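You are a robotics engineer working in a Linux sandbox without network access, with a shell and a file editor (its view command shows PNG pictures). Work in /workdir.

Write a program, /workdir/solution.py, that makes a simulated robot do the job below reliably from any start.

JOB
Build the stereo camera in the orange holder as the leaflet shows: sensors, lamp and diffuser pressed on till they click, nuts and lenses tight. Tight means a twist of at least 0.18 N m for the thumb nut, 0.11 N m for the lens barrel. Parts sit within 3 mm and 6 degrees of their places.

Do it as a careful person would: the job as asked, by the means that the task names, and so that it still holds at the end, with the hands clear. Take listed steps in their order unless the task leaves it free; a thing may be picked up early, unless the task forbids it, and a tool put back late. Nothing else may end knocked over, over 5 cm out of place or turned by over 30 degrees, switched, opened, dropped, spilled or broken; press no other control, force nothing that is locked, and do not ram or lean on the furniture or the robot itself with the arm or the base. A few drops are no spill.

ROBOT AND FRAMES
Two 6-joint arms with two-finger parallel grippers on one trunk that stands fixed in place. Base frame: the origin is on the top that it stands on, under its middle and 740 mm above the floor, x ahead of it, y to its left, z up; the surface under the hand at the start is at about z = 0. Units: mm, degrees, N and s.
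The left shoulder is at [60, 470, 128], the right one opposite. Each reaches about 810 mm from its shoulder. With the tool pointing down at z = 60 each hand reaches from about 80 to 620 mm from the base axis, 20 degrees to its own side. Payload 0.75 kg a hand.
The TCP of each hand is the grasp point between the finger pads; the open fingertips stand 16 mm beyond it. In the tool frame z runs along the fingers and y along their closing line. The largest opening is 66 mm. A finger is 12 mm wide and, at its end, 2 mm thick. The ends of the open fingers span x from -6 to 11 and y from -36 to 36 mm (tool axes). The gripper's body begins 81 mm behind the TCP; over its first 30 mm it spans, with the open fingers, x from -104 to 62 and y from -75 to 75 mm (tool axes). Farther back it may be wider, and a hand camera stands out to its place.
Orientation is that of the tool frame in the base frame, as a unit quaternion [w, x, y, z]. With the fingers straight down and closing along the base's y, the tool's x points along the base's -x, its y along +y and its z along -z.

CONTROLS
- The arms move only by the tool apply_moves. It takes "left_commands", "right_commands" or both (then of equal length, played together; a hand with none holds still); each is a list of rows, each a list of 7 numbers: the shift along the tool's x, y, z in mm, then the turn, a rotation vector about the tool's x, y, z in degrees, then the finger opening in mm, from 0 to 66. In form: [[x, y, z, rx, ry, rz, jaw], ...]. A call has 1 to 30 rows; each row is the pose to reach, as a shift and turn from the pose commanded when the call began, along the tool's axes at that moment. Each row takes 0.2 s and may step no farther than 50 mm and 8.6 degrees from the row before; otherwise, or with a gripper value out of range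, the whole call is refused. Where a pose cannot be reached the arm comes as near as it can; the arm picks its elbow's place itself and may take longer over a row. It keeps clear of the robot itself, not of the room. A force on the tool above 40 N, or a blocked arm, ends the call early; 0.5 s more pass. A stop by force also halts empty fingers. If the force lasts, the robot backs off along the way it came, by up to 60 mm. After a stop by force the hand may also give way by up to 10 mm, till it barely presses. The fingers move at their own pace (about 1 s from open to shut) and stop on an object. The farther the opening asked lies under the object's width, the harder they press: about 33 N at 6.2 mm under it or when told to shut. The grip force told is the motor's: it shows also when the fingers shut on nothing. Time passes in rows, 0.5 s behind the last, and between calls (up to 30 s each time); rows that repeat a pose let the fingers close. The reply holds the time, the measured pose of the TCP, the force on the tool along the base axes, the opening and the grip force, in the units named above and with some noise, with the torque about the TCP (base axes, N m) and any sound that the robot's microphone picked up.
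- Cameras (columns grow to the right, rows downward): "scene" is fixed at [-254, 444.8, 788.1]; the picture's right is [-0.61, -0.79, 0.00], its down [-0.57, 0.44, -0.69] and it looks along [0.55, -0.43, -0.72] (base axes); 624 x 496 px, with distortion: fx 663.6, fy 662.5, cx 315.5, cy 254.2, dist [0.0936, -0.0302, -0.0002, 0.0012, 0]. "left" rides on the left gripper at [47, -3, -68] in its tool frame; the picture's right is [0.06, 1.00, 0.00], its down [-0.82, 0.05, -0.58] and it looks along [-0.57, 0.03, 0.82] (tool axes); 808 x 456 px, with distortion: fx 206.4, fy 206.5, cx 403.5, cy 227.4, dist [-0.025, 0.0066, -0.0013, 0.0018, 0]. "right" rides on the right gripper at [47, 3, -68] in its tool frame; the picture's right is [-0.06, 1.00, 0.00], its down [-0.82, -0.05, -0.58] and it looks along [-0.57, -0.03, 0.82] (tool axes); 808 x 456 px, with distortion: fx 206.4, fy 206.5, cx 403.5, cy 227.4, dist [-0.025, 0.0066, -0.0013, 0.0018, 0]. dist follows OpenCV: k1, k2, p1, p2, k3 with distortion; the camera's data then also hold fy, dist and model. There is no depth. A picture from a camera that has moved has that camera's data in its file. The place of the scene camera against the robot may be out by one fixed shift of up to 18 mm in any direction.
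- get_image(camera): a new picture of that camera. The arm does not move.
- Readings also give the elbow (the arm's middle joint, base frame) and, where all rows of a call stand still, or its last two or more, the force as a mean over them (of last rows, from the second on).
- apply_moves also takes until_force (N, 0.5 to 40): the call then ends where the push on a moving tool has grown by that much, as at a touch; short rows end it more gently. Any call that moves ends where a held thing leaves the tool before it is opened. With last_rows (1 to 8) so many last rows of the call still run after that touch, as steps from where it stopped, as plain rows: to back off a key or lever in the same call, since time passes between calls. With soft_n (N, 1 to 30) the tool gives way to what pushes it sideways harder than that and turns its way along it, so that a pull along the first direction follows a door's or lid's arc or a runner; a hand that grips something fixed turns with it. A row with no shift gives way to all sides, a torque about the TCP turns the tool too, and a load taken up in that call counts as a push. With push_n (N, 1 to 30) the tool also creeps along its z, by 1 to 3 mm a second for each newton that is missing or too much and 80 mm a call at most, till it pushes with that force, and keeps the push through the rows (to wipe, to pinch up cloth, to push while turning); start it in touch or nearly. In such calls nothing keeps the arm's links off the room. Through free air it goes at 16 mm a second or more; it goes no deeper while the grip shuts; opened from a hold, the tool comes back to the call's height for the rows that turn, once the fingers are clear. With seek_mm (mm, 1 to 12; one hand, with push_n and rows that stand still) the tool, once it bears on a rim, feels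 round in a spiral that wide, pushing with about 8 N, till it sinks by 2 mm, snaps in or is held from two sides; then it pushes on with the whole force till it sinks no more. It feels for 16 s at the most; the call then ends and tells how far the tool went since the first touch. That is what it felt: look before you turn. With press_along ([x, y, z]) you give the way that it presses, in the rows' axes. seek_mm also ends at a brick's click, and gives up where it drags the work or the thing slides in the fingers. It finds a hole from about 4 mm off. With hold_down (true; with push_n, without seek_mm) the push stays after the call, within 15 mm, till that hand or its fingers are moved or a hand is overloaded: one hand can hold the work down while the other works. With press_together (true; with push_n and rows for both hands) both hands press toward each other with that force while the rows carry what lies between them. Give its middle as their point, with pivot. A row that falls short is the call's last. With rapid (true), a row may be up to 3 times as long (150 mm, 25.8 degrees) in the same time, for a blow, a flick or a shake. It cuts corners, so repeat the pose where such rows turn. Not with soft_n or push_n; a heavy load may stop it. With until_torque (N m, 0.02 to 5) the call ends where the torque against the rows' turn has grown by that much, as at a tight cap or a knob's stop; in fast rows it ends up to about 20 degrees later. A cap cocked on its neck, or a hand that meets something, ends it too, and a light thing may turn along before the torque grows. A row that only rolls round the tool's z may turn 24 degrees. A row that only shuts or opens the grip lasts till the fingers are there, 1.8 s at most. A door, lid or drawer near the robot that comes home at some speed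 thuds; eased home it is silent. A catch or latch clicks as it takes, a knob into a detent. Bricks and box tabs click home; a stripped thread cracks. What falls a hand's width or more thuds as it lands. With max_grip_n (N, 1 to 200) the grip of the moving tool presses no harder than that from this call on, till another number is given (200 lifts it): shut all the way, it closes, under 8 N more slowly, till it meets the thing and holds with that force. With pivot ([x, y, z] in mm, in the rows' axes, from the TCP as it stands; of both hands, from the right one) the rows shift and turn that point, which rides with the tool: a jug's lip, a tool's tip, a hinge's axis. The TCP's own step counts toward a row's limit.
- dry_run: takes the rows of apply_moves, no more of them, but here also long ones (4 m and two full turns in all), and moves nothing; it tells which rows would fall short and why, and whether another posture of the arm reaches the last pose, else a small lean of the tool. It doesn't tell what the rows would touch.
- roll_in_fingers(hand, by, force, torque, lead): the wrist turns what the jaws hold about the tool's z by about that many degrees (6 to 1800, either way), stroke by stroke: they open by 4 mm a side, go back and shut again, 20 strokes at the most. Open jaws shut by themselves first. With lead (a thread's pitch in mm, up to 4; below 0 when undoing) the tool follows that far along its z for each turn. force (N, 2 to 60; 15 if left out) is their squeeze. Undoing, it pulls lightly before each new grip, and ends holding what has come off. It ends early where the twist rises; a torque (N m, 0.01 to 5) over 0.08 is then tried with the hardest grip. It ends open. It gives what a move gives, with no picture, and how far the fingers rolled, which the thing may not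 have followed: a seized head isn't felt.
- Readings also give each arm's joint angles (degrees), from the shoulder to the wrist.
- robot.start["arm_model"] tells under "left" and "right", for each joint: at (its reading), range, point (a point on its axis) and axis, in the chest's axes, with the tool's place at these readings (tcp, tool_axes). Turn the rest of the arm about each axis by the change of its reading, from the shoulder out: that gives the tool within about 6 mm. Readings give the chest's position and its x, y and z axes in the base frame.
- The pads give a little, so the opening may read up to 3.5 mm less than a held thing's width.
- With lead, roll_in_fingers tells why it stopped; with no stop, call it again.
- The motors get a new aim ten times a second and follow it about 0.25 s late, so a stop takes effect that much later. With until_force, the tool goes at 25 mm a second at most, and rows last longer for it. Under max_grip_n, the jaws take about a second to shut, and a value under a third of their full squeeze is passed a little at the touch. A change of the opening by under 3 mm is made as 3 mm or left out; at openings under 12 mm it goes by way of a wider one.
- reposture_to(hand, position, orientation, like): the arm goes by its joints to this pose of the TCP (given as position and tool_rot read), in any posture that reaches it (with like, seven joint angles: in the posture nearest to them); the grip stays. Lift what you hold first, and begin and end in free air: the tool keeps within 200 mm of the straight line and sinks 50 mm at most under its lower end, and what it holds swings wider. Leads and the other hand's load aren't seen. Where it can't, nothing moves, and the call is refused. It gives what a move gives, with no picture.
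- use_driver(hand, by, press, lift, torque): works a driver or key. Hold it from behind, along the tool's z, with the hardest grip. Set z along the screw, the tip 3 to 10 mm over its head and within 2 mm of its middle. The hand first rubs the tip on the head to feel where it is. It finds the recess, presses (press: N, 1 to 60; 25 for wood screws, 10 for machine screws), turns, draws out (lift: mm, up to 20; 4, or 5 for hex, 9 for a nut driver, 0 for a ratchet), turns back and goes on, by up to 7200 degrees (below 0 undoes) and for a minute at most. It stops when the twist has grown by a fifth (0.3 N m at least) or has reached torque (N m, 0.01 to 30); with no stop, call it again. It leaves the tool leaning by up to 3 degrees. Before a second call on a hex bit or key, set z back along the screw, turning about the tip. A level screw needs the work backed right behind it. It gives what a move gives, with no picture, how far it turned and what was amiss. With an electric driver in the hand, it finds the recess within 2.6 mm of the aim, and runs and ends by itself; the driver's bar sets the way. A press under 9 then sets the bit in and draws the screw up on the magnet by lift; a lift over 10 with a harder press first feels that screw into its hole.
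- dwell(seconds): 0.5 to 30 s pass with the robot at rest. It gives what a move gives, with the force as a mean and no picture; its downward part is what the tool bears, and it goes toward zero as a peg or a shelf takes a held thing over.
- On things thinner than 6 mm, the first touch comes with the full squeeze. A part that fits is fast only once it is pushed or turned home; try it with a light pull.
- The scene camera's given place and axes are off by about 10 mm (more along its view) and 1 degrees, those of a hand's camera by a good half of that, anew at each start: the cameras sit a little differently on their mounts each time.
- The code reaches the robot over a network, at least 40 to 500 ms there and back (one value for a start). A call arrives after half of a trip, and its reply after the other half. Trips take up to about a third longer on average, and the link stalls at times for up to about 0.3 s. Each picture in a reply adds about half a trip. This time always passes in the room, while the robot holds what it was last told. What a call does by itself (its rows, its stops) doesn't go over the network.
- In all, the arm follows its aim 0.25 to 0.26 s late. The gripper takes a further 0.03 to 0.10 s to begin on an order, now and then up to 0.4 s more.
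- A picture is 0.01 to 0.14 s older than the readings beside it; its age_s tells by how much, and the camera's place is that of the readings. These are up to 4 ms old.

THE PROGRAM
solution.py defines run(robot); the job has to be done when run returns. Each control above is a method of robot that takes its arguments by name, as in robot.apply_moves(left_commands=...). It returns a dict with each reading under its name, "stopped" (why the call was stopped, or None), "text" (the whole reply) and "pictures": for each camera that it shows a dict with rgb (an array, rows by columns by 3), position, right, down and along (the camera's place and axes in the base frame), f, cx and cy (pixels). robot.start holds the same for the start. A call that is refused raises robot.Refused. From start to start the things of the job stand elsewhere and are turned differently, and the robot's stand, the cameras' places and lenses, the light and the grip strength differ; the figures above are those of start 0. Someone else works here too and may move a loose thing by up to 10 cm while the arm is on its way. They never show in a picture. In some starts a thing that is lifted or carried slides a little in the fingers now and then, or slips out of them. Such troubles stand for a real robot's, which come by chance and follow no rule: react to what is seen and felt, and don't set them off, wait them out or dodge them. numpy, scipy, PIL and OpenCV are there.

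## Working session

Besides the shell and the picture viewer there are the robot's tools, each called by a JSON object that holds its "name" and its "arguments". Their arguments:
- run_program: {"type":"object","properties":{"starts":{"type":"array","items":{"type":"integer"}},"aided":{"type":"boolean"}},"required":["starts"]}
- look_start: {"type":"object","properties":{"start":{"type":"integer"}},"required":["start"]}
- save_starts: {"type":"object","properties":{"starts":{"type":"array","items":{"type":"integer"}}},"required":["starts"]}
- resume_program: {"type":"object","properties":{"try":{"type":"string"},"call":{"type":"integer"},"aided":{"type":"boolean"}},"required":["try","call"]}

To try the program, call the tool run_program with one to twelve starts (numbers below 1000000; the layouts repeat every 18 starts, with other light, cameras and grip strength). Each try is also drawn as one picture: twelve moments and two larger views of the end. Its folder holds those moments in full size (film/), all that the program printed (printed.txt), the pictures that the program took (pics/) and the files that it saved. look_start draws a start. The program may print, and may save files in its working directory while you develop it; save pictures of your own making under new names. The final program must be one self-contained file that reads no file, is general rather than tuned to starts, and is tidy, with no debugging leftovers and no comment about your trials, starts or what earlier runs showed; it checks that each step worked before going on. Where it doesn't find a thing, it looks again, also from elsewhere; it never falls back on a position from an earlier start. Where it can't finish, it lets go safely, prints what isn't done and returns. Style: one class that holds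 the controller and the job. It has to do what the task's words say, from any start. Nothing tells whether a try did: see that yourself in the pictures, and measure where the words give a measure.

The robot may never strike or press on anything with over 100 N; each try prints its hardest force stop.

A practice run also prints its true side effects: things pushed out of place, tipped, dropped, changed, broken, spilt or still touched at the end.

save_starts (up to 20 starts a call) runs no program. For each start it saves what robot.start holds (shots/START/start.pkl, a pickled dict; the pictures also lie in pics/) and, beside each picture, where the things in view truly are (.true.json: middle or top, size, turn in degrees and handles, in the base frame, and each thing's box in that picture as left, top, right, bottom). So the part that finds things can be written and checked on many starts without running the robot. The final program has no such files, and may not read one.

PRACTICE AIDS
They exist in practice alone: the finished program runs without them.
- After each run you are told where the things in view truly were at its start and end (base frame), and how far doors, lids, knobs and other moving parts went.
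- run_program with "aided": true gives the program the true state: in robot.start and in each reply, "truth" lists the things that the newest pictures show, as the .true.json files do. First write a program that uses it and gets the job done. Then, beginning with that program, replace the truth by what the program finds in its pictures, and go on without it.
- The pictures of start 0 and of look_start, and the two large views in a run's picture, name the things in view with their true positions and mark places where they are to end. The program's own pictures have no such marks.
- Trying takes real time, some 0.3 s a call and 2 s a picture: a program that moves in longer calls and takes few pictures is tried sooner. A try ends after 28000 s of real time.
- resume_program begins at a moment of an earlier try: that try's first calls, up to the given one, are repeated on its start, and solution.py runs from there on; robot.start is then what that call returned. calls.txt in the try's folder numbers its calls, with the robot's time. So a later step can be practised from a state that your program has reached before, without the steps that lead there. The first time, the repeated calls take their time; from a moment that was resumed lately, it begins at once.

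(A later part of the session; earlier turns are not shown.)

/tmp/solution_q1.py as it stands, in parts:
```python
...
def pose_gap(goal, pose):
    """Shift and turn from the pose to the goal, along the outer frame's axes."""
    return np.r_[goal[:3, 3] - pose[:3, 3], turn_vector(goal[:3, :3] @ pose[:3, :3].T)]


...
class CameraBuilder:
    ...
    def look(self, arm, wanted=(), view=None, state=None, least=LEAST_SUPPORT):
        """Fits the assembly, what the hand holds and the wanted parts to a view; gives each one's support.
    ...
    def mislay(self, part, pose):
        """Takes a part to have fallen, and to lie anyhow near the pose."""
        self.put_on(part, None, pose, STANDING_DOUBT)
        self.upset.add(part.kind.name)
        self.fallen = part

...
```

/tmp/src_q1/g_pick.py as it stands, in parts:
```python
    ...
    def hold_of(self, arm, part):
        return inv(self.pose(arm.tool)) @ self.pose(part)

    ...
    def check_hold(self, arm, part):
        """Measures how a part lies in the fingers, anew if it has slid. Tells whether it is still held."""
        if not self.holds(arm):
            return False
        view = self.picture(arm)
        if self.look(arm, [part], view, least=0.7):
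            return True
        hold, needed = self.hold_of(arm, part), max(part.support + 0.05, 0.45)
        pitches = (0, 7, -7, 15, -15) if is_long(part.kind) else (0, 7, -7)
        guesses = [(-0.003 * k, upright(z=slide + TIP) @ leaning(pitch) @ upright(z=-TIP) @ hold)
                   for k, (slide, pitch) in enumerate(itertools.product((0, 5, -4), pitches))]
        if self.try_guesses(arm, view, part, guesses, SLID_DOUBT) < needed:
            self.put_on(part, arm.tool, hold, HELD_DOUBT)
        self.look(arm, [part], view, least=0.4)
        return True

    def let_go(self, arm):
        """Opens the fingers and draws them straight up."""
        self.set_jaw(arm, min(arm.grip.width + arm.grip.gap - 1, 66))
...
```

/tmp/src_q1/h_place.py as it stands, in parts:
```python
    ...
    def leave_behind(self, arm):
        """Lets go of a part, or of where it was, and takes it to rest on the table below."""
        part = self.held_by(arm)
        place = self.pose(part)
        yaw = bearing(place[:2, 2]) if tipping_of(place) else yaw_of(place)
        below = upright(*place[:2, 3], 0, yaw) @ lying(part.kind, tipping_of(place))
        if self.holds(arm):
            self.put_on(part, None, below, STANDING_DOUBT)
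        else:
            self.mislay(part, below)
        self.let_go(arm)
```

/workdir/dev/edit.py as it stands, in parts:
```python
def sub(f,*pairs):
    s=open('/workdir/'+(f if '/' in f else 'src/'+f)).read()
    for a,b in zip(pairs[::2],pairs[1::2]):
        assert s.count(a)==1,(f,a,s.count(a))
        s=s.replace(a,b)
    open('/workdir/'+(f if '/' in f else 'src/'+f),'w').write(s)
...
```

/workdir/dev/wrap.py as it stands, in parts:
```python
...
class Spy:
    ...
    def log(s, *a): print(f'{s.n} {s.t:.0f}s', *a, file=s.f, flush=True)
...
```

View /workdir/v/a.png

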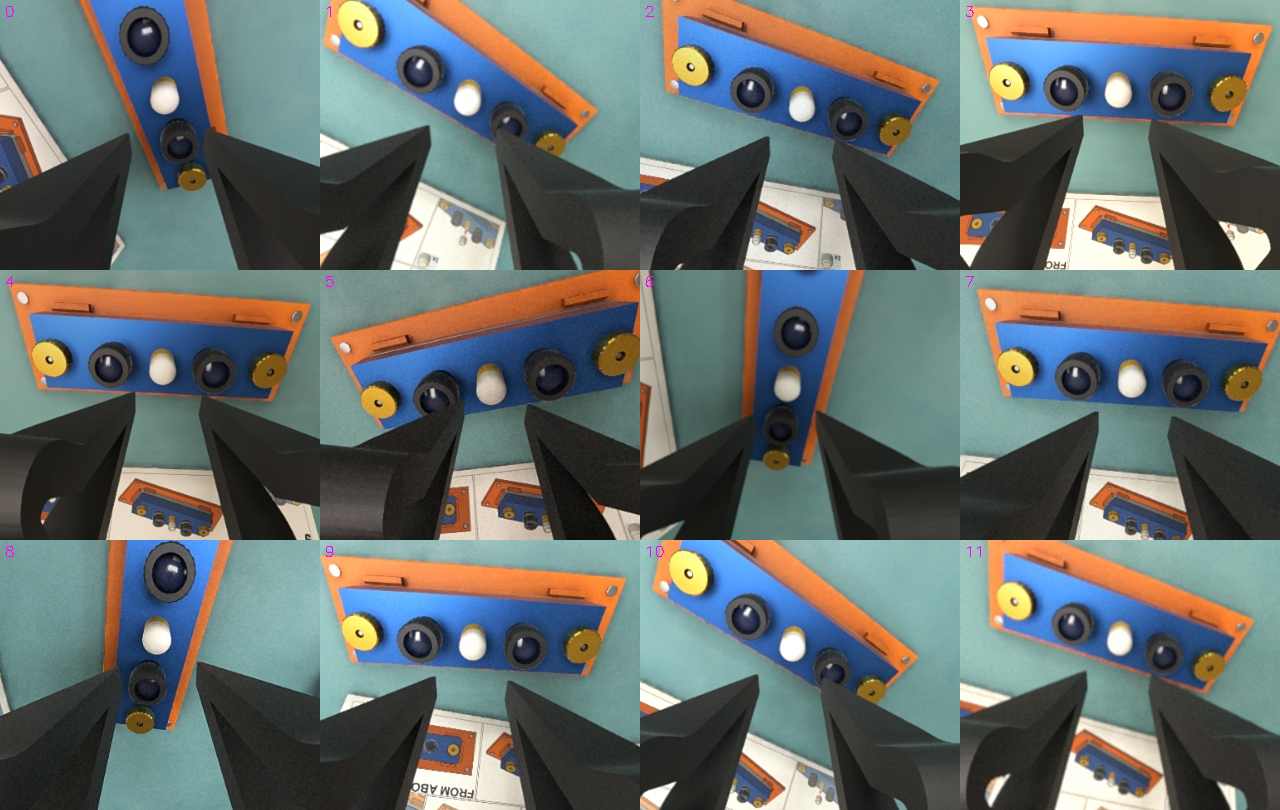

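```bash
cd /workdir; python3 - <<'E'
import sys; sys.path.insert(0,'dev')
from edit import *
sub('h_place.py','''        else:
            self.mislay(part, below)
''','''        else:
            print(f"A {part.kind.name} slipped out of the fingers.")
            self.mislay(part, below)
''')
sub('g_pick.py','''        self.look(arm, [part], view, least=0.4)
        return True
''','''        self.look(arm, [part], view, least=0.4)
        if norm(pose_gap(self.hold_of(arm, part), hold) / [3, 3, 3, 6, 6, 6]) > 1:
            print(f"A {part.kind.name} slid in the fingers.")
        return True
''')
E
./build.sh dev/wrap.py dev/full.py; rm -rf runs/00* runs/01* runs/02* runs/03*; cat > dev/sum.sh <<'E'
#!/bin/bash
for d in /workdir/runs/$1*; do echo "$(basename $d | cut -c10-) $(cat $d/printed.txt | sed 's/ in the fingers//; s/ of the fingers//; s/^A //; s/The camera is built/OK/' | tr '\n' ' ' | cut -c1-150) $(grep -E '^[0-9]+ [0-9]+s (pick|inspect|lay|press|travel).*-> False|lowered False|seated False|tighten False|passed its limit|s level' $d/log.txt | awk '{k=$3; if(k=="pick"||k=="inspect")k=k":"$5; if(k=="*")k="FORCE"; printf "%s@%s ",k,$1}' | cut -c1-200)"; done
E
chmod +x dev/sum.sh; dev/sum.sh 058
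```

```text
138 OK.  level@501 level@533 
139 OK.  level@504 
140 OK.  level@461 
141 OK.  lowered@44 travel@419 inspect:lens@424 pick:diffuser@572 level@606 
142 OK.  pick:board@76 pick:lens@410 level@534 
143 OK.  level@506 level@556 
144 OK.  level@521 
145 OK.  level@485 level@513 
146 OK.  pick:nut@253 level@475 
147 OK.  pick:board@76 inspect:board@78 level@569 
148 OK.  lowered@41 level@542 
149 OK.  level@522 level@570 
```

{"name": "run_program", "arguments": {"starts": [162,163,164,165,166,167,168,169,170,171,172,173], "aided": true}}

```text
start 162: the program ran to its end; ended at 1070 s after 533 calls; force stops 0; side effects: none; picture: runs/060_start162/film.png
truly, at the start (base frame, mm): camera housing middle [132.0, 188.0, 24.0], turned -130.0 degrees; camera board middle [311.0, 212.0, 8.0], turned -56.0 degrees; camera cover middle [376.0, -246.0, 15.0], turned -85.0 degrees; image sensor middle [412.0, 130.0, 7.0], turned 37.0 degrees; thumb nut middle [227.0, -75.0, 6.0], turned -1.0 degrees; lens barrel middle [178.0, -365.0, 14.0], turned 51.0 degrees; image sensor middle [462.0, 266.0, 7.0], turned 33.0 degrees; thumb nut middle [227.0, -468.0, 6.0], turned -120.0 degrees; lens barrel middle [415.0, -78.0, 14.0], turned -175.0 degrees; fill lamp middle [462.0, -1.0, 11.0], turned 164.0 degrees; lamp diffuser middle [206.0, -128.0, 8.0], turned -179.0 degrees; camera leaflet middle [589.0, -20.0, 133.0], turned -90.0 degrees
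truly, at the end (base frame, mm): camera housing middle [339.0, -21.0, 32.0], turned -90.0 degrees; camera cover middle [340.0, -20.0, 36.0], turned -90.0 degrees; image sensor middle [340.0, 15.0, 33.0], turned 0.0 degrees; thumb nut middle [339.0, 61.0, 51.0], turned -22.0 degrees; lens barrel middle [340.0, -56.0, 59.0], turned 72.0 degrees; thumb nut middle [339.0, -103.0, 51.0], turned -92.0 degrees; lens barrel middle [340.0, 16.0, 59.0], turned 154.0 degrees; fill lamp middle [340.0, -20.0, 55.0], turned -163.0 degrees; lamp diffuser middle [340.0, -20.0, 69.0], turned 174.0 degrees
The camera is built.

start 163: the program ran to its end; ended at 1118 s after 546 calls; force stops 0; side effects: none; picture: runs/060_start163/film.png
truly, at the start (base frame, mm): camera housing middle [47.0, 264.0, 24.0], turned -12.0 degrees; camera board middle [339.0, 405.0, 8.0], turned -62.0 degrees; camera cover middle [477.0, -189.0, 15.0], turned 112.0 degrees; image sensor middle [510.0, 521.0, 7.0], turned 117.0 degrees; thumb nut middle [275.0, 281.0, 6.0], turned 168.0 degrees; lens barrel middle [259.0, -265.0, 14.0], turned -164.0 degrees; image sensor middle [277.0, 192.0, 7.0], turned -141.0 degrees; thumb nut middle [247.0, 87.0, 6.0], turned -35.0 degrees; lens barrel middle [155.0, 132.0, 14.0], turned -11.0 degrees; fill lamp middle [237.0, -108.0, 11.0], turned -178.0 degrees; lamp diffuser middle [229.0, -26.0, 8.0], turned 26.0 degrees; camera leaflet middle [534.0, 234.0, 133.0], turned -94.0 degrees
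truly, at the end (base frame, mm): camera housing middle [339.0, 131.0, 32.0], turned -90.0 degrees; camera cover middle [339.0, 131.0, 36.0], turned -90.0 degrees; thumb nut middle [340.0, 49.0, 51.0], turned 102.0 degrees; lens barrel middle [339.0, 95.0, 59.0], turned -157.0 degrees; thumb nut middle [339.0, 213.0, 51.0], turned -29.0 degrees; lens barrel middle [339.0, 167.0, 59.0], turned -46.0 degrees; fill lamp middle [339.0, 131.0, 55.0], turned 142.0 degrees; lamp diffuser middle [339.0, 131.0, 69.0], turned 35.0 degrees; camera leaflet middle [534.0, 234.0, 133.0], turned -94.0 degrees
A cover slid in the fingers.
A lamp slid in the fingers.
The camera is built.

start 164: the program ran to its end; ended at 1017 s after 518 calls; force stops 0; side effects: none; picture: runs/060_start164/film.png
truly, at the start (base frame, mm): camera housing middle [101.0, 276.0, 24.0], turned -92.0 degrees; camera board middle [448.0, 356.0, 8.0], turned 4.0 degrees; camera cover middle [403.0, -389.0, 15.0], turned 142.0 degrees; image sensor middle [259.0, 91.0, 7.0], turned -145.0 degrees; thumb nut middle [130.0, -202.0, 6.0], turned 159.0 degrees; lens barrel middle [172.0, -97.0, 14.0], turned -87.0 degrees; image sensor middle [374.0, 163.0, 7.0], turned 77.0 degrees; thumb nut middle [165.0, -152.0, 6.0], turned -119.0 degrees; lens barrel middle [251.0, 12.0, 14.0], turned 91.0 degrees; fill lamp middle [378.0, -213.0, 11.0], turned -160.0 degrees; lamp diffuser middle [268.0, -323.0, 8.0], turned -180.0 degrees; camera leaflet middle [571.0, -40.0, 133.0], turned -90.0 degrees
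truly, at the end (base frame, mm): camera housing middle [340.0, -20.0, 32.0], turned -90.0 degrees; camera cover middle [340.0, -20.0, 36.0], turned -90.0 degrees; thumb nut middle [340.0, 62.0, 51.0], turned 154.0 degrees; lens barrel middle [340.0, 16.0, 59.0], turned 178.0 degrees; thumb nut middle [340.0, -102.0, 51.0], turned -158.0 degrees; lens barrel middle [340.0, -56.0, 59.0], turned 124.0 degrees; fill lamp middle [340.0, -20.0, 55.0], turned -99.0 degrees; lamp diffuser middle [340.0, -20.0, 69.0], turned -156.0 degrees
A lamp slid in the fingers.
The camera is built.

start 165: the program ran to its end; ended at 1285 s after 581 calls; force stops 0; side effects: none; picture: runs/060_start165/film.png
truly, at the start (base frame, mm): camera housing middle [200.0, 130.0, 24.0], turned 120.0 degrees; camera board middle [407.0, 347.0, 8.0], turned 76.0 degrees; camera cover middle [568.0, -343.0, 15.0], turned 161.0 degrees; image sensor middle [309.0, -12.0, 7.0], turned -111.0 degrees; thumb nut middle [195.0, -48.0, 6.0], turned 89.0 degrees; lens barrel middle [390.0, -172.0, 14.0], turned 3.0 degrees; image sensor middle [557.0, 274.0, 7.0], turned -71.0 degrees; thumb nut middle [332.0, -137.0, 6.0], turned -129.0 degrees; lens barrel middle [155.0, -314.0, 14.0], turned -89.0 degrees; fill lamp middle [315.0, -404.0, 11.0], turned 146.0 degrees; lamp diffuser middle [361.0, -287.0, 8.0], turned 33.0 degrees; camera leaflet middle [639.0, -20.0, 133.0], turned -90.0 degrees
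truly, at the end (base frame, mm): camera housing middle [390.0, -20.0, 32.0], turned -90.0 degrees; camera cover middle [390.0, -20.0, 36.0], turned -90.0 degrees; thumb nut middle [390.0, -102.0, 51.0], turned -3.0 degrees; lens barrel middle [390.0, -56.0, 59.0], turned -42.0 degrees; thumb nut middle [390.0, 62.0, 51.0], turned -98.0 degrees; lens barrel middle [390.0, 16.0, 59.0], turned -73.0 degrees; fill lamp middle [390.0, -20.0, 55.0], turned 175.0 degrees; lamp diffuser middle [390.0, -20.0, 69.0], turned 32.0 degrees
A cover slid in the fingers.
The camera is built.

start 166: the program ran to its end; ended at 1239 s after 576 calls; force stops 0; side effects: none; picture: runs/060_start166/film.png
truly, at the start (base frame, mm): camera housing middle [62.0, 276.0, 24.0], turned 69.0 degrees; camera board middle [333.0, 371.0, 8.0], turned -85.0 degrees; camera cover middle [404.0, -260.0, 15.0], turned 9.0 degrees; image sensor middle [239.0, 282.0, 7.0], turned -179.0 degrees; thumb nut middle [235.0, -301.0, 6.0], turned -45.0 degrees; lens barrel middle [183.0, -131.0, 14.0], turned -49.0 degrees; image sensor middle [400.0, 469.0, 7.0], turned -79.0 degrees; thumb nut middle [127.0, -80.0, 6.0], turned 73.0 degrees; lens barrel middle [175.0, 63.0, 14.0], turned -173.0 degrees; fill lamp middle [413.0, -12.0, 11.0], turned -101.0 degrees; lamp diffuser middle [357.0, -103.0, 8.0], turned 164.0 degrees; camera leaflet middle [543.0, 179.0, 133.0], turned -91.0 degrees
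truly, at the end (base frame, mm): camera housing middle [290.0, 80.0, 32.0], turned 90.0 degrees; camera cover middle [290.0, 80.0, 36.0], turned -90.0 degrees; thumb nut middle [290.0, -2.0, 51.0], turned -169.0 degrees; lens barrel middle [290.0, 44.0, 59.0], turned -78.0 degrees; thumb nut middle [290.0, 162.0, 51.0], turned 75.0 degrees; lens barrel middle [290.0, 116.0, 59.0], turned 132.0 degrees; fill lamp middle [290.0, 80.0, 55.0], turned -143.0 degrees; lamp diffuser middle [290.0, 80.0, 69.0], turned -152.0 degrees; camera leaflet middle [543.0, 179.0, 133.0], turned -91.0 degrees
A housing slid in the fingers.
A housing slid in the fingers.
A board slid in the fingers.
The camera is built.

start 167: the program ran to its end; ended at 1326 s after 661 calls; force stops 0; side effects: none; picture: runs/060_start167/film.png
truly, at the start (base frame, mm): camera housing middle [180.0, 341.0, 24.0], turned -16.0 degrees; camera board middle [381.0, 1.0, 8.0], turned 101.0 degrees; camera cover middle [412.0, -238.0, 15.0], turned -86.0 degrees; image sensor middle [289.0, 192.0, 7.0], turned 72.0 degrees; thumb nut middle [270.0, -108.0, 6.0], turned 8.0 degrees; lens barrel middle [212.0, -400.0, 14.0], turned -58.0 degrees; image sensor middle [152.0, 216.0, 7.0], turned 106.0 degrees; thumb nut middle [329.0, -203.0, 6.0], turned 168.0 degrees; lens barrel middle [338.0, -132.0, 14.0], turned 22.0 degrees; fill lamp middle [252.0, -234.0, 11.0], turned -119.0 degrees; lamp diffuser middle [202.0, -329.0, 8.0], turned -99.0 degrees; camera leaflet middle [536.0, 140.0, 133.0], turned -90.0 degrees
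truly, at the end (base frame, mm): camera housing middle [290.0, 30.0, 32.0], turned -90.0 degrees; camera cover middle [290.0, 30.0, 36.0], turned -90.0 degrees; thumb nut middle [290.0, -52.0, 51.0], turned -20.0 degrees; lens barrel middle [290.0, -6.0, 59.0], turned -30.0 degrees; thumb nut middle [290.0, 112.0, 51.0], turned -168.0 degrees; lens barrel middle [290.0, 66.0, 59.0], turned -18.0 degrees; fill lamp middle [290.0, 30.0, 55.0], turned -178.0 degrees; lamp diffuser middle [290.0, 30.0, 69.0], turned -53.0 degrees; camera leaflet middle [536.0, 140.0, 133.0], turned -90.0 degrees
A housing slid in the fingers.
A housing slid in the fingers.
A nut slid in the fingers.
A nut slid in the fingers.
A lamp slid in the fingers.
A lamp slid in the fingers.
A lamp slid in the fingers.
A lamp slid in the fingers.
A lamp slid in the fingers.
The camera is built.

start 168: the program ran to its end; ended at 1284 s after 546 calls; force stops 0; side effects: none; picture: runs/060_start168/film.png
truly, at the start (base frame, mm): camera housing middle [96.0, 197.0, 24.0], turned 67.0 degrees; camera board middle [312.0, 215.0, 8.0], turned -123.0 degrees; camera cover middle [497.0, -325.0, 15.0], turned 175.0 degrees; image sensor middle [504.0, 268.0, 7.0], turned -157.0 degrees; thumb nut middle [423.0, 8.0, 6.0], turned -178.0 degrees; lens barrel middle [237.0, -223.0, 14.0], turned 4.0 degrees; image sensor middle [529.0, 357.0, 7.0], turned -120.0 degrees; thumb nut middle [300.0, -338.0, 6.0], turned -153.0 degrees; lens barrel middle [445.0, -398.0, 14.0], turned -80.0 degrees; fill lamp middle [275.0, -129.0, 11.0], turned 85.0 degrees; lamp diffuser middle [271.0, -172.0, 8.0], turned 3.0 degrees; camera leaflet middle [570.0, -8.0, 133.0], turned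 -91.0 degrees
truly, at the end (base frame, mm): camera housing middle [340.0, -21.0, 32.0], turned 90.0 degrees; camera cover middle [339.0, -21.0, 36.0], turned -90.0 degrees; thumb nut middle [340.0, 61.0, 51.0], turned 169.0 degrees; lens barrel middle [339.0, -57.0, 59.0], turned 57.0 degrees; thumb nut middle [340.0, -103.0, 51.0], turned -161.0 degrees; lens barrel middle [339.0, 15.0, 59.0], turned 17.0 degrees; fill lamp middle [339.0, -21.0, 55.0], turned 142.0 degrees; lamp diffuser middle [339.0, -21.0, 69.0], turned 5.0 degrees
The camera is built.

start 169: the program ran to its end; ended at 1107 s after 561 calls; force stops 0; side effects: none; picture: runs/060_start169/film.png
truly, at the start (base frame, mm): camera housing middle [199.0, 208.0, 24.0], turned -115.0 degrees; camera board middle [358.0, 399.0, 8.0], turned -126.0 degrees; camera cover middle [235.0, -4.0, 15.0], turned 133.0 degrees; image sensor middle [578.0, 352.0, 7.0], turned -36.0 degrees; thumb nut middle [399.0, -46.0, 6.0], turned -96.0 degrees; lens barrel middle [153.0, -223.0, 14.0], turned 83.0 degrees; image sensor middle [512.0, 444.0, 7.0], turned -15.0 degrees; thumb nut middle [321.0, 159.0, 6.0], turned 94.0 degrees; lens barrel middle [450.0, 98.0, 14.0], turned -44.0 degrees; fill lamp middle [436.0, -102.0, 11.0], turned -59.0 degrees; camera leaflet middle [628.0, 68.0, 133.0], turned -92.0 degrees
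truly, at the end (base frame, mm): camera housing middle [390.0, 130.0, 32.0], turned -90.0 degrees; camera cover middle [390.0, 130.0, 36.0], turned 90.0 degrees; thumb nut middle [390.0, 48.0, 51.0], turned -61.0 degrees; lens barrel middle [390.0, 94.0, 59.0], turned 40.0 degrees; thumb nut middle [390.0, 212.0, 51.0], turned 76.0 degrees; lens barrel middle [390.0, 166.0, 59.0], turned -80.0 degrees; fill lamp middle [390.0, 130.0, 55.0], turned 55.0 degrees; lamp diffuser middle [390.0, 130.0, 69.0], turned -51.0 degrees
The camera is built.

start 170: the program ran to its end; ended at 1237 s after 642 calls; force stops 0; side effects: none; picture: runs/060_start170/film.png
truly, at the start (base frame, mm): camera housing middle [186.0, 291.0, 24.0], turned -11.0 degrees; camera board middle [403.0, 432.0, 8.0], turned 8.0 degrees; camera cover middle [535.0, -363.0, 15.0], turned -63.0 degrees; image sensor middle [281.0, 202.0, 7.0], turned 30.0 degrees; thumb nut middle [437.0, -181.0, 6.0], turned -22.0 degrees; lens barrel middle [465.0, -23.0, 14.0], turned -139.0 degrees; image sensor middle [327.0, 70.0, 7.0], turned 141.0 degrees; thumb nut middle [333.0, -360.0, 6.0], turned 91.0 degrees; lens barrel middle [317.0, -157.0, 14.0], turned -80.0 degrees; fill lamp middle [335.0, -66.0, 11.0], turned 151.0 degrees; lamp diffuser middle [209.0, -177.0, 8.0], turned 106.0 degrees; camera leaflet middle [614.0, 7.0, 133.0], turned -86.0 degrees
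truly, at the end (base frame, mm): camera housing middle [390.0, 30.0, 32.0], turned -90.0 degrees; camera cover middle [390.0, 31.0, 36.0], turned 90.0 degrees; thumb nut middle [390.0, -52.0, 51.0], turned 89.0 degrees; lens barrel middle [390.0, 67.0, 59.0], turned -114.0 degrees; thumb nut middle [390.0, 112.0, 51.0], turned 134.0 degrees; lens barrel middle [390.0, -5.0, 59.0], turned -19.0 degrees; fill lamp middle [390.0, 31.0, 55.0], turned 111.0 degrees; lamp diffuser middle [390.0, 31.0, 69.0], turned 124.0 degrees
A cover slipped out of the fingers.
A nut slipped out of the fingers.
A nut slipped out of the fingers.
The camera is built.

start 171: the program ran to its end; ended at 1418 s after 662 calls; force stops 0; side effects: none; picture: runs/060_start171/film.png
truly, at the start (base frame, mm): camera housing middle [322.0, 379.0, 24.0], turned -61.0 degrees; camera board middle [51.0, 205.0, 8.0], turned 54.0 degrees; camera cover middle [274.0, -191.0, 15.0], turned -123.0 degrees; image sensor middle [470.0, 519.0, 7.0], turned 128.0 degrees; thumb nut middle [47.0, -162.0, 6.0], turned -163.0 degrees; lens barrel middle [113.0, -89.0, 14.0], turned -174.0 degrees; image sensor middle [219.0, 166.0, 7.0], turned -111.0 degrees; thumb nut middle [179.0, 51.0, 6.0], turned -178.0 degrees; lens barrel middle [232.0, 92.0, 14.0], turned 90.0 degrees; fill lamp middle [124.0, 80.0, 11.0], turned -35.0 degrees; lamp diffuser middle [145.0, -257.0, 8.0], turned -153.0 degrees; camera leaflet middle [539.0, 130.0, 133.0], turned -90.0 degrees
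truly, at the end (base frame, mm): camera housing middle [291.0, 129.0, 32.0], turned -90.0 degrees; camera cover middle [291.0, 129.0, 36.0], turned 90.0 degrees; thumb nut middle [291.0, 47.0, 51.0], turned 160.0 degrees; lens barrel middle [291.0, 93.0, 59.0], turned -49.0 degrees; thumb nut middle [291.0, 211.0, 51.0], turned -132.0 degrees; lens barrel middle [291.0, 165.0, 59.0], turned 53.0 degrees; fill lamp middle [291.0, 129.0, 55.0], turned -3.0 degrees; lamp diffuser middle [291.0, 129.0, 69.0], turned -132.0 degrees; camera leaflet middle [539.0, 130.0, 133.0], turned -90.0 degrees
A nut slid in the fingers.
A lens slipped out of the fingers.
A lens slipped out of the fingers.
The camera is built.

start 172: the program ran to its end; ended at 1186 s after 542 calls; force stops 0; side effects: none; picture: runs/060_start172/film.png
truly, at the start (base frame, mm): camera housing middle [120.0, 219.0, 24.0], turned -133.0 degrees; camera board middle [152.0, -36.0, 8.0], turned -175.0 degrees; camera cover middle [389.0, -233.0, 15.0], turned -88.0 degrees; image sensor middle [272.0, 345.0, 7.0], turned -80.0 degrees; thumb nut middle [364.0, 45.0, 6.0], turned -101.0 degrees; lens barrel middle [302.0, -354.0, 14.0], turned -41.0 degrees; image sensor middle [389.0, 219.0, 7.0], turned 11.0 degrees; thumb nut middle [289.0, -290.0, 6.0], turned -2.0 degrees; lens barrel middle [255.0, -209.0, 14.0], turned 34.0 degrees; fill lamp middle [171.0, -227.0, 11.0], turned -103.0 degrees; lamp diffuser middle [319.0, -164.0, 8.0], turned -78.0 degrees; camera leaflet middle [539.0, 30.0, 133.0], turned -90.0 degrees
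truly, at the end (base frame, mm): camera housing middle [290.0, 30.0, 32.0], turned -90.0 degrees; camera cover middle [289.0, 30.0, 36.0], turned -90.0 degrees; thumb nut middle [290.0, 112.0, 51.0], turned -131.0 degrees; lens barrel middle [289.0, -6.0, 59.0], turned 10.0 degrees; thumb nut middle [290.0, -52.0, 51.0], turned -3.0 degrees; lens barrel middle [289.0, 66.0, 59.0], turned -59.0 degrees; fill lamp middle [289.0, 30.0, 55.0], turned -153.0 degrees; lamp diffuser middle [289.0, 30.0, 69.0], turned -37.0 degrees
A board slid in the fingers.
The camera is built.

start 173: the program ran to its end; ended at 1218 s after 581 calls; force stops 0; side effects: none; picture: runs/060_start173/film.png
truly, at the start (base frame, mm): camera housing middle [83.0, 328.0, 24.0], turned -173.0 degrees; camera board middle [260.0, 427.0, 8.0], turned 112.0 degrees; camera cover middle [391.0, -186.0, 15.0], turned -157.0 degrees; image sensor middle [375.0, 469.0, 7.0], turned -152.0 degrees; thumb nut middle [239.0, -272.0, 6.0], turned 71.0 degrees; lens barrel middle [174.0, -226.0, 14.0], turned 133.0 degrees; image sensor middle [150.0, 159.0, 7.0], turned -44.0 degrees; thumb nut middle [267.0, -29.0, 6.0], turned 50.0 degrees; lens barrel middle [140.0, 63.0, 14.0], turned 33.0 degrees; fill lamp middle [4.0, -150.0, 11.0], turned -120.0 degrees; lamp diffuser middle [155.0, -8.0, 8.0], turned -169.0 degrees; camera leaflet middle [464.0, 134.0, 133.0], turned -93.0 degrees
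truly, at the end (base frame, mm): camera housing middle [240.0, 130.0, 32.0], turned -90.0 degrees; camera cover middle [240.0, 130.0, 36.0], turned -90.0 degrees; thumb nut middle [240.0, 48.0, 51.0], turned 96.0 degrees; lens barrel middle [240.0, 94.0, 59.0], turned 114.0 degrees; thumb nut middle [240.0, 212.0, 51.0], turned 65.0 degrees; lens barrel middle [240.0, 166.0, 59.0], turned 10.0 degrees; fill lamp middle [240.0, 130.0, 55.0], turned -127.0 degrees; lamp diffuser middle [240.0, 130.0, 69.0], turned -155.0 degrees; camera leaflet middle [464.0, 134.0, 133.0], turned -93.0 degrees
A nut slid in the fingers.
The camera is built.
```

```bash
cd /workdir; dev/sum.sh 060
```

```text
162 OK.  level@498 level@529 
163 cover slid. lamp slid. OK.  pick:nut@264 level@520 
164 lamp slid. OK.  pick:board@56 level@483 level@514 
165 cover slid. OK.  pick:board@94 level@549 level@577 
166 housing slid. housing slid. board slid. OK.  lowered@42 pick:nut@186 level@572 
167 housing slid. housing slid. nut slid. nut slid. lamp slid. lamp slid. lamp slid. lamp slid. lamp slid. OK.  pick:sensor@127 lowered@525 lowered@566 level@609 level@657 
168 OK.  pick:lens@387 inspect:lens@389 level@511 level@542 
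169 OK.  pick:nut@155 level@493 level@539 level@548 level@557 
170 cover slipped out. nut slipped out. nut slipped out. OK.  pick:sensor@112 travel@165 travel@297 pick:nut@320 level@590 level@638 
171 nut slid. lens slipped out. lens slipped out. OK.  lowered@182 travel@415 inspect:lens@429 travel@480 pick:lens@528 
172 board slid. OK.  pick:sensor@107 level@538 
173 nut slid. OK.  lowered@202 level@545 level@577 
```

```bash
cd /workdir; ls; cat build.sh; wc -l src/*.py; diff -r src /tmp/src_q1
```

```text
__pycache__
build.sh
dev
pics
runs
shots
solution.py
src
start0
v
#!/bin/bash
cd /workdir; cat src/[a-z]_*.py "$@" > solution.py; python3 -m py_compile solution.py
  210 src/a_geometry.py
  212 src/b_shapes.py
  292 src/c_vision.py
  225 src/d_estimate.py
  171 src/e_motion.py
  257 src/f_find.py
  108 src/g_pick.py
  122 src/h_place.py
  119 src/i_fix.py
  162 src/j_job.py
 1878 total
diff -r src/g_pick.py /tmp/src_q1/g_pick.py
100,101d99
<         if norm(pose_gap(self.hold_of(arm, part), hold) / [3, 3, 3, 6, 6, 6]) > 1:
<             print(f"A {part.kind.name} slid in the fingers.")
diff -r src/h_place.py /tmp/src_q1/h_place.py
120d119
<             print(f"A {part.kind.name} slipped out of the fingers.")
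```

```bash
cd /workdir; ./build.sh; wc -l solution.py; sed -n 1,430p solution.py
```

```text
1878 solution.py
"""Builds the stereo camera in the orange holder, in the order of the leaflet.

Units are mm, degrees, N and s. Poses are 4 x 4 matrices; a part's frame lies in the middle of its
underside, with x along its length.
"""
import itertools
from collections import namedtuple
from types import SimpleNamespace

import cv2
import numpy as np
from numpy.linalg import inv, norm
from scipy.linalg import block_diag
from scipy.spatial import ConvexHull
from scipy.spatial.transform import Rotation

RAD = np.pi / 180
HANDS = ("left", "right")


# ---------------------------------------------------------------------------------------- geometry

def turn(vector):
    """Rotation matrix of a rotation vector."""
    return cv2.Rodrigues(np.array(vector, float) * RAD)[0]


def turn_vector(rotation):
    return Rotation.from_matrix(rotation).as_rotvec(degrees=True)


def frame(rotation=np.eye(3), place=(0, 0, 0)):
    pose = np.eye(4)
    pose[:3, :3], pose[:3, 3] = rotation, place
    return pose


def as_pose(six):
    """Pose of a shift followed by a rotation vector."""
    return frame(turn(six[3:]), six[:3])


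def as_six(pose):
    return np.r_[pose[:3, 3], turn_vector(pose[:3, :3])]


def upright(x=0.0, y=0.0, z=0.0, yaw=0.0):
    return as_pose([x, y, z, 0, 0, yaw])


def leaning(angle):
    """The turn that leans what is upright toward x."""
    return as_pose([0, 0, 0, 0, angle, 0])


def pointing_down(x=0.0, y=0.0, z=0.0, yaw=0.0):
    """Tool pose with the fingers down and the camera looking along the yaw."""
    return upright(x, y, z, yaw) @ np.diag([-1.0, 1, -1, 1])


def raised(pose, height):
    return upright(z=height) @ pose


def mapped(pose, points):
    return points @ pose[:3, :3].T + pose[:3, 3]


def pose_gap(goal, pose):
    """Shift and turn from the pose to the goal, along the outer frame's axes."""
    return np.r_[goal[:3, 3] - pose[:3, 3], turn_vector(goal[:3, :3] @ pose[:3, :3].T)]


def between(first, second, share):
    gap = pose_gap(second, first) * share
    return frame(turn(gap[3:]) @ first[:3, :3], first[:3, 3] + gap[:3])


def yaw_of(pose):
    return np.arctan2(-pose[0, 1], pose[1, 1]) / RAD


def bearing(vector):
    return np.arctan2(vector[1], vector[0]) / RAD


def tilt_of(pose):
    return np.arccos(np.clip(pose[2, 2], -1, 1)) / RAD


def wrapped(angle, period=360.0):
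    return (angle + period / 2) % period - period / 2


def nearest_rotation(matrix):
    left, _, right = np.linalg.svd(matrix)
    return left @ right


# -------------------------------------------------------------------------------------- kinematics

LEAST_BEND = 21

Chain = namedtuple("Chain", "used axes points zero limits tool")


def make_chain(model, chest):
    """The six moving joints of an arm model, in the base frame."""
    used = [j for j, (low, high) in enumerate(model["range"]) if high > low]
    axes = np.array(model["axis"], float)[used]
    tool = frame(nearest_rotation(np.array(model["tool_axes"]).T), np.array(model["tcp"]) + chest)
    return Chain(used, axes / norm(axes, axis=1)[:, None], np.array(model["point"])[used] + chest,
                 np.array(model["at"])[used], np.array(model["range"])[used], tool)


def forward(chain, joints):
    """Tool pose, and how it shifts and turns with each joint."""
    pose, axes, points = np.eye(4), [], []
    for axis, point, angle in zip(chain.axes, chain.points, joints - chain.zero):
        axes.append(pose[:3, :3] @ axis)
        points.append(mapped(pose, point))
        rotation = turn(axis * angle)
        pose = pose @ frame(rotation, point - rotation @ point)
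    pose = pose @ chain.tool
    return pose, np.hstack([np.cross(axes, pose[:3, 3] - points) * RAD, axes]).T


def inverse(chain, goal, joints):
    """Joint angles near the given ones that reach the goal, or None."""
    joints = np.array(joints, float)
    for _ in range(25):
        pose, jacobian = forward(chain, joints)
        gap = pose_gap(goal, pose)
        if np.abs(gap).max() < 2e-3:
            return joints
        step = np.linalg.solve(jacobian.T @ jacobian + 1e-4 * np.eye(6), jacobian.T @ gap)
        joints += step * min(1, 25 / np.abs(step).max())
        joints[2] = max(joints[2], 15)
    return None


def reach(chain, goal):
    """Joint angles within the limits that reach the goal with elbow and wrist bent, or None."""
    foot, joints = chain.points[0], chain.zero.copy()
    swing = wrapped(bearing(goal[:3, 3] - foot) - bearing(chain.tool[:3, 3] - foot))
    joints[0] += swing * chain.axes[0, 2]
    joints[5] = wrapped(joints[5] + (yaw_of(goal) - yaw_of(chain.tool) - swing) * chain.axes[5, 2])
    joints = inverse(chain, goal, joints)
    if joints is None or min(joints[2], joints[4]) < LEAST_BEND:
        return None
    return joints if np.all((joints > chain.limits[:, 0] + 6) & (joints < chain.limits[:, 1] - 6)) else None


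def radius_of(chain, pose):
    return norm((pose[:3, 3] - chain.points[0])[:2])


def shoulder_room(chain, joints):
    """How far the gripper's flanks and the wrist are from meeting the arm's own shoulder."""
    pose = forward(chain, joints)[0]
    flanks = mapped(pose, np.array([[0, 33, -60], [0, -33, -60], [-10, 0, -230]]))
    return norm((flanks - chain.points[0])[:, :2], axis=1).min() - (163 if pose[2, 3] < 110 else 90)


def droop(chain, joints):
    """How far the arm's weight turns each joint beyond its command."""
    return np.array([0, 0.0034 * (radius_of(chain, forward(chain, joints)[0]) - 65), 0.35, 0, 0, 0])


def stickiness(chain, joints):
    """How far each joint trails its command for friction."""
    return np.array([0.14, 0.2 + 0.002 * radius_of(chain, forward(chain, joints)[0]), 0.44, 0.25, 0.25, 0.25])


def read_joints(chain, reply, hand):
    """Joint angles that agree best with both the read angles and the read pose of the tool."""
    joints = np.array(reply[hand + "_joint angles"], float)[chain.used]
    w, x, y, z = reply[hand + "_tool_rot"]
    pose, jacobian = forward(chain, joints)
    gap = pose_gap(frame(Rotation.from_quat([x, y, z, w]).as_matrix(), reply[hand + "_position"]), pose)
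    weighted = jacobian.T * [0.3, 0.3, 0.3, 1, 1, 1]
    return joints + np.linalg.solve(weighted @ jacobian + np.eye(6), weighted @ gap)


def joint_path(chain, corners):
    """Joint angles for each row of a way through the corners, slow near each of them."""
    path = []
    for start, end in zip(corners, corners[1:]):
        shift = norm(pose_gap(forward(chain, end)[0], forward(chain, start)[0])[:3])
        roll = abs(end[5] - start[5]) + abs(end[0] - start[0])
        if max(shift, roll) > 1:
            count = int(max(shift / 30, roll / 6.5)) + 2
            shares = np.arange(1, count + 1) / count
            path += [start + (end - start) * (share - np.sin(2 * np.pi * share) / 20) for share in shares]
    return path or [corners[-1]]


def in_rows(start, aims):
    """The commanded poses, with more between them where a step would be too long for one row."""
    rows = []
    for last, aim in zip([start, *aims], aims):
        gap = pose_gap(aim, last)
        count = int(max(norm(gap[:3]) / 48, norm(gap[3:]) / 8.3)) + 1
        rows += [between(last, aim, k / count) for k in range(1, count + 1)]
    return rows


def clearance(obstacles, points):
    """A lower bound on the distance from the points to convex obstacles, each given by its face planes."""
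    return min((points @ planes[:, :3].T + planes[:, 3]).max(1).min() for planes in obstacles)


# ------------------------------------------------------------------------------------------ shapes

# Mixes of red, green, blue and greyness that are high on a surface and low on what lies around it.
ORANGE, BLUE, GREEN = (0.7, -0.2, -0.5, 0), (0, -0.7, 0.7, 0), (-0.25, 0.75, -0.5, 0)
BRASS, RED, SILVER = (0.4, 0.3, -0.58, 0), (0.5, -0.9, 0.2, 0), (0.1, 0, 0, 1)
DARK, WHITE, ANY = (-0.3, -0.4, -0.3, 0), (0.6, 0, 0.4, 0), (0, 0, 0, 0)

Solid = namedtuple("Solid", "middle reach planes starts ends sides colour")
Kind = namedtuple("Kind", "name size period hues solids")


def unlike(colour):
    return tuple(-share for share in colour)


def solid(corners, colour):
    """Convex hull of the corners. Without a colour it only hides what lies behind it."""
    hull = ConvexHull(corners)
    edges = [(*np.delete(hull.simplices[face], k), face, other)
             for face in range(len(hull.simplices)) for k, other in enumerate(hull.neighbors[face])
             if face < other and hull.equations[face, :3] @ hull.equations[other, :3] < 0.9999]
    edges, middle = np.array(edges), corners.mean(0)
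    return Solid(middle, norm(corners - middle, axis=1).max(), np.unique(hull.equations.round(4), axis=0),
                 corners[edges[:, 0]], corners[edges[:, 1]], hull.equations[edges[:, 2:]], colour)


def block(length, width, low, high, colour=None, x=0.0, y=0.0, rounding=0.0):
    signs = np.array(list(itertools.product((-1, 1), repeat=3)), float)
    half = np.array([length, width, high - low]) / 2 - rounding
    ways = np.vstack([np.eye(3), (1 - np.eye(3)) / np.sqrt(2)])
    corners = np.vstack([signs * (half + rounding * way) for way in ways])
    return solid(np.unique(corners, axis=0) + [x, y, (low + high) / 2], colour)


def turned(profile, colour=None, x=0.0, y=0.0):
    """Round solid with the given radii at the given heights."""
    count = 28 if max(profile)[0] > 6 else 14
    angles = np.arange(count) * 2 * np.pi / count
    ring = np.c_[np.cos(angles), np.sin(angles), np.zeros(count)] / np.cos(np.pi / count)
    return solid(np.vstack([ring * radius + [x, y, z] for radius, z in profile]), colour)


def rod(radius, low, high, colour=None, x=0.0, y=0.0):
    return turned([(radius, low), (radius, high)], colour, x, y)


def disc(radius, z, colour, x=0.0, y=0.0):
    return rod(radius, z, z + 0.01, colour, x, y)


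ENDS = (-1, 1)
STUD_X, OPTIC_X = 82.0, 36.0

HOLDER = Kind("holder", (250, 90, 8), 180, ("orange",), [
    block(250, 90, 0, 7.6, ORANGE, rounding=1.2),
    *[block(6, 44, 8, 17, x=99 * a) for a in ENDS],
    *[block(30, 6, 8, 17, x=75 * a, y=31 * b) for a in ENDS for b in ENDS],
    *[rod(4.1, 8, 8.6, unlike(ORANGE), 115.2 * a, 35.1 * b) for a in ENDS for b in ENDS]])
HOUSING = Kind("housing", (190, 54, 12), 180, ("pale", "grey"), [
    block(190, 54, 10, 12, SILVER), block(190, 54, 0, 3),
    *[block(6, 34, 3, 16, ANY, OPTIC_X * a) for a in ENDS], *[rod(5.8, 3, 16, ANY, STUD_X * a) for a in ENDS],
    *[turned([(2.1, 17), (2.1, 46), (1.4, 47)], ANY, STUD_X * a) for a in ENDS]])
BOARD = Kind("board", (180, 44, 2), 180, ("green",), [
    block(180, 44, 0, 1.6, GREEN), block(24, 24, 1.6, 14.6, DARK),
    *[disc(2.9, 1.6, unlike(GREEN), STUD_X * a) for a in ENDS],
    *[block(9.8, 9.8, 1.6, 5.6, WHITE, OPTIC_X * a) for a in ENDS]])
SENSOR = Kind("sensor", (22, 22, 13), 90, ("red",), [
    block(21.2, 21.2, 0, 13, RED), block(11, 11, 13, 13.01, unlike(RED))])
COVER = Kind("cover", (190, 54, 23), 180, ("blue",), [
    block(190, 54, 0, 23.2, BLUE), block(190, 54, 23.19, 23.2, BLUE), rod(3.8, 23.2, 28.8, unlike(BLUE)),
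    *[rod(8, 23.2, 28.2, unlike(BLUE), OPTIC_X * a) for a in ENDS],
    *[disc(4.8, 28.2, DARK, OPTIC_X * a) for a in ENDS],
    *[disc(2.7, 23.2, (0, -0.3, -0.7, 0), STUD_X * a) for a in ENDS]])
NUT = Kind("nut", (25, 25, 12), None, ("yellow", "gleaming"), [
    rod(12.2, 0, 11.8, ANY), disc(12.3, 11.8, BRASS), disc(2.8, 11.8, (-0.7, -0.3, 0, 0))])
LENS = Kind("lens", (27, 27, 28), None, ("dark",), [
    rod(13.5, 11.1, 28, DARK), rod(12, 0, 11.1, DARK), disc(9.3, 28, (-0.5, -0.5, 0, 0))])
LAMP = Kind("lamp", (18, 18, 20), None, ("yellow", "gleaming"), [
    rod(8.8, 0, 16, BRASS), turned([(5.3, 16), (5.3, 19), (4.1, 21.3)], (0, 0, 0.3, 0.6))])
DIFFUSER = Kind("diffuser", (18, 18, 16), None, ("white", "pale"), [
    turned([(9.2, 0), (9.2, 9.6), (8.4, 12), (6.9, 14.5), (3.4, 16)], SILVER)])
LEAFLET = Kind("leaflet", (420, 193, 265), 360, ("pale",), [
    solid(np.array([[x, y, z] for x in (-212, 212) for y, z in ((-2, 0), (195, 0), (195, 268))], float), None)])

# Sharp edges of a finger, with y counted from its pad: start, end, and the way along y that leads off it.
FINGER_EDGES = [((8.97, 2.38, 13.5), (16.37, 19.15, -24.0), 1),
                ((6.5, -0.14, 15.92), (0.51, -0.14, 15.98), -1),
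                ((-2.48, 0.14, 13.28), (-24.35, 6.28, -46.56), -1)]
FINGER_HULL = np.array([[8.5, -0.2, 16], [8.5, 1.3, 16], [-1.5, -0.2, 16], [16.5, 19.5, -24], [17, 1, -30],
                        [22, 30, -36], [22, 34, -55], [-26, 6.8, -52], [-30, 8, -66], [-30, 40, -66],
                        [10, 40, -66]])
# A finger's cross-sections: z, least and greatest x, thickness.
FINGER_SECTIONS = [(16, -2, 9, 2), (4, -6, 11, 7), (-9, -11, 14, 13), (-22, -16, 17, 19), (-34, -20, 20, 26),
                   (-50, -26, 22, 33), (-66, -30, 22, 40)]
TIP = 16.0
PAD_X = 3.0

# The robot's mast and the feet of its arms.
FIXTURES = [rod(62, 0, 900), *[rod(108, 0, 60, x=60, y=470 * a) for a in ENDS]]

# The tilts at which a part comes to lie when it falls over.
TIPPINGS = dict(housing=(90, 127), sensor=(90, 180), cover=(90,), nut=(90,), lens=(90, 180), lamp=(90,),
                diffuser=(90, 117, 180))

# What there is to see of a part that has fallen over. The housing mirrors the table, but for its upper wall.
LYING_SOLIDS = dict(
    housing=[block(187, 0.4, 0, 14, SILVER, y=26.8), block(187, 53.6, 0, 12, y=-0.2),
             *[rod(2.1, 17, 45, ANY, STUD_X * a) for a in ENDS]],
    nut=[*NUT.solids, rod(12.25, -0.05, 11.85, (0, 0, -1, 0)), disc(2.8, -0.1, (-0.7, -0.3, 0, 0))],
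    lens=[*LENS.solids, disc(12.3, 8.1, ANY), disc(12.3, 10, ANY), disc(8.6, -0.05, DARK)],
    diffuser=[*DIFFUSER.solids, disc(5.6, -0.05, DARK)])

# The end of a part (1 the top, -1 the underside, 0 neither) whose middle stands out from the rest, in
# what colour, and by how much at least.
MARKS = dict(sensor=(1, unlike(RED), 35), lens=(1, BLUE, 7), lamp=(1, (0, 0, 1, 0), 20), nut=(0, (0, 0, 1, 0), 20),
             diffuser=(-1, DARK, 15))


def is_long(kind):
    return kind.size[0] > kind.size[1]


def resting(kind, attitude):
    """The pose, turned like the attitude, in which a part touches the table with its middle over the origin."""
    pose = frame(attitude[:3, :3]) @ upright(z=-kind.size[2] / 2)
    return raised(pose, -min(mapped(pose, piece.starts)[:, 2].min() for piece in kind.solids))


def lying(kind, tilt):
    """The pose in which a part rests with its top leaning toward x by the tilt. A long one lies on its long side."""
    return resting(kind, leaning(tilt) @ upright(yaw=90 * (is_long(kind) and tilt > 0)))


def ground_of(kind, pose):
    """The frame, on what bears it, in which a part at the pose is lying."""
    return pose @ inv(lying(kind, tipping_of(pose)))


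def tipping_of(pose):
    """The tilt of a part that has fallen over, and 0 for one that stands."""
    return tilt_of(pose) if tilt_of(pose) > 45 else 0.0


def is_on_edge(kind, pose):
    return is_long(kind) and tipping_of(pose) > 0


def is_perched(kind, pose):
    """Whether a part rests on something higher than the table."""
    return ground_of(kind, pose)[2, 3] > 3


def visible_solids(kind, pose):
    return LYING_SOLIDS.get(kind.name, kind.solids) if tipping_of(pose) else kind.solids


def rim_points(kind, margin):
    """Points round the upper and lower rim of a part that is grown by the margin, as seen from its middle."""
    grid = np.array(list(itertools.product(np.linspace(-1, 1, 7 if is_long(kind) else 3), (-1, 0, 1), ENDS)))
    grid = grid[np.abs(grid[:, :2]).max(1) == 1]
    if kind.period is None:
        grid[:, :2] /= norm(grid[:, :2], axis=1, keepdims=True)
    return grid * (np.array(kind.size) / 2 + margin)


def hand_points(opening):
    """Points spread over the outside of the fingers and the gripper's body, in the tool's frame."""
    fingers = [[x, side * (opening / 2 + y), z] for z, back, front, thickness in FINGER_SECTIONS
               for x in (back, front) for y in (1, thickness) for side in ENDS]
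    face = [[x, y, -81] for x in np.linspace(-104, 62, 9) for y in np.linspace(-75, 75, 8)]
    camera = [[x, y, -55] for x in (50, 70) for y in (-20, 0, 20)]
    return np.array(fingers + face + camera + [[x, y, -125] for x, y, _ in face if x in (-104, 62) or abs(y) == 75])


def outline(piece, pose):
    """Points on a solid's outline and the outward normals there, for its pose in the camera's frame."""
    eye = inv(pose)[:, 3]
    front = piece.sides @ eye > 0
    rim = front[:, 0] != front[:, 1]
    starts, spans = piece.starts[rim], (piece.ends - piece.starts)[rim]
    normals = np.cross(spans, starts - eye[:3])
    normals *= np.sign(((starts - piece.middle) * normals).sum(1))[:, None]
    counts = np.clip(norm(spans, axis=1) // 2.5, 1, 40).astype(int)
    edge = np.repeat(np.arange(len(counts)), counts)
    share = (np.arange(len(edge)) - (np.cumsum(counts) - counts)[edge] + 0.5) / counts[edge]
    return mapped(pose, starts[edge] + spans[edge] * share[:, None]), normals[edge] @ pose[:3, :3].T


def hidden_by(piece, pose, points):
    """Which of the points, given in the camera's frame, lie in or behind the solid."""
    middle = mapped(pose, piece.middle)
    near = norm(np.cross(points, middle), axis=1) < piece.reach * norm(points, axis=1)
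    normals = piece.planes[:, :3] @ pose[:3, :3].T
    room = normals @ pose[:3, 3] - piece.planes[:, 3] - 0.15
    rate = points[near] @ normals.T + 1e-12
    enter = np.where(rate < 0, room / rate, 0).max(1)
    leave = np.where(rate > 0, room / rate, 1).min(1)
    near[near] = np.maximum(enter, 0) < np.minimum(leave, 1)
    return near


def finger_outline(width, mount):
    """Points on the fingers' edges and the outward normals there, in the camera's frame."""
    points, normals = [], []
    for (start, end, outward), side in itertools.product(FINGER_EDGES, ENDS):
        line = (np.linspace(start, end, 14) + [0, width / 2, 0]) * [1, side, 1]
        normal = np.cross(line[-1] - line[0], line[0] - mount[:3, 3])
        points.append(line)
        normals.append(np.tile(normal * np.sign(normal[1] * outward * side), (len(line), 1)))
    return mapped(inv(mount), np.vstack(points)), np.vstack(normals) @ mount[:3, :3]


# ---------------------------------------------------------------------------------------- pictures

TABLE_COLOUR = np.array([130, 170, 168], np.float32)
MAP_LEVEL, MAP_HALF = 6.0, 400

View = namedtuple("View", "rgb focal centre distortion covered")
```

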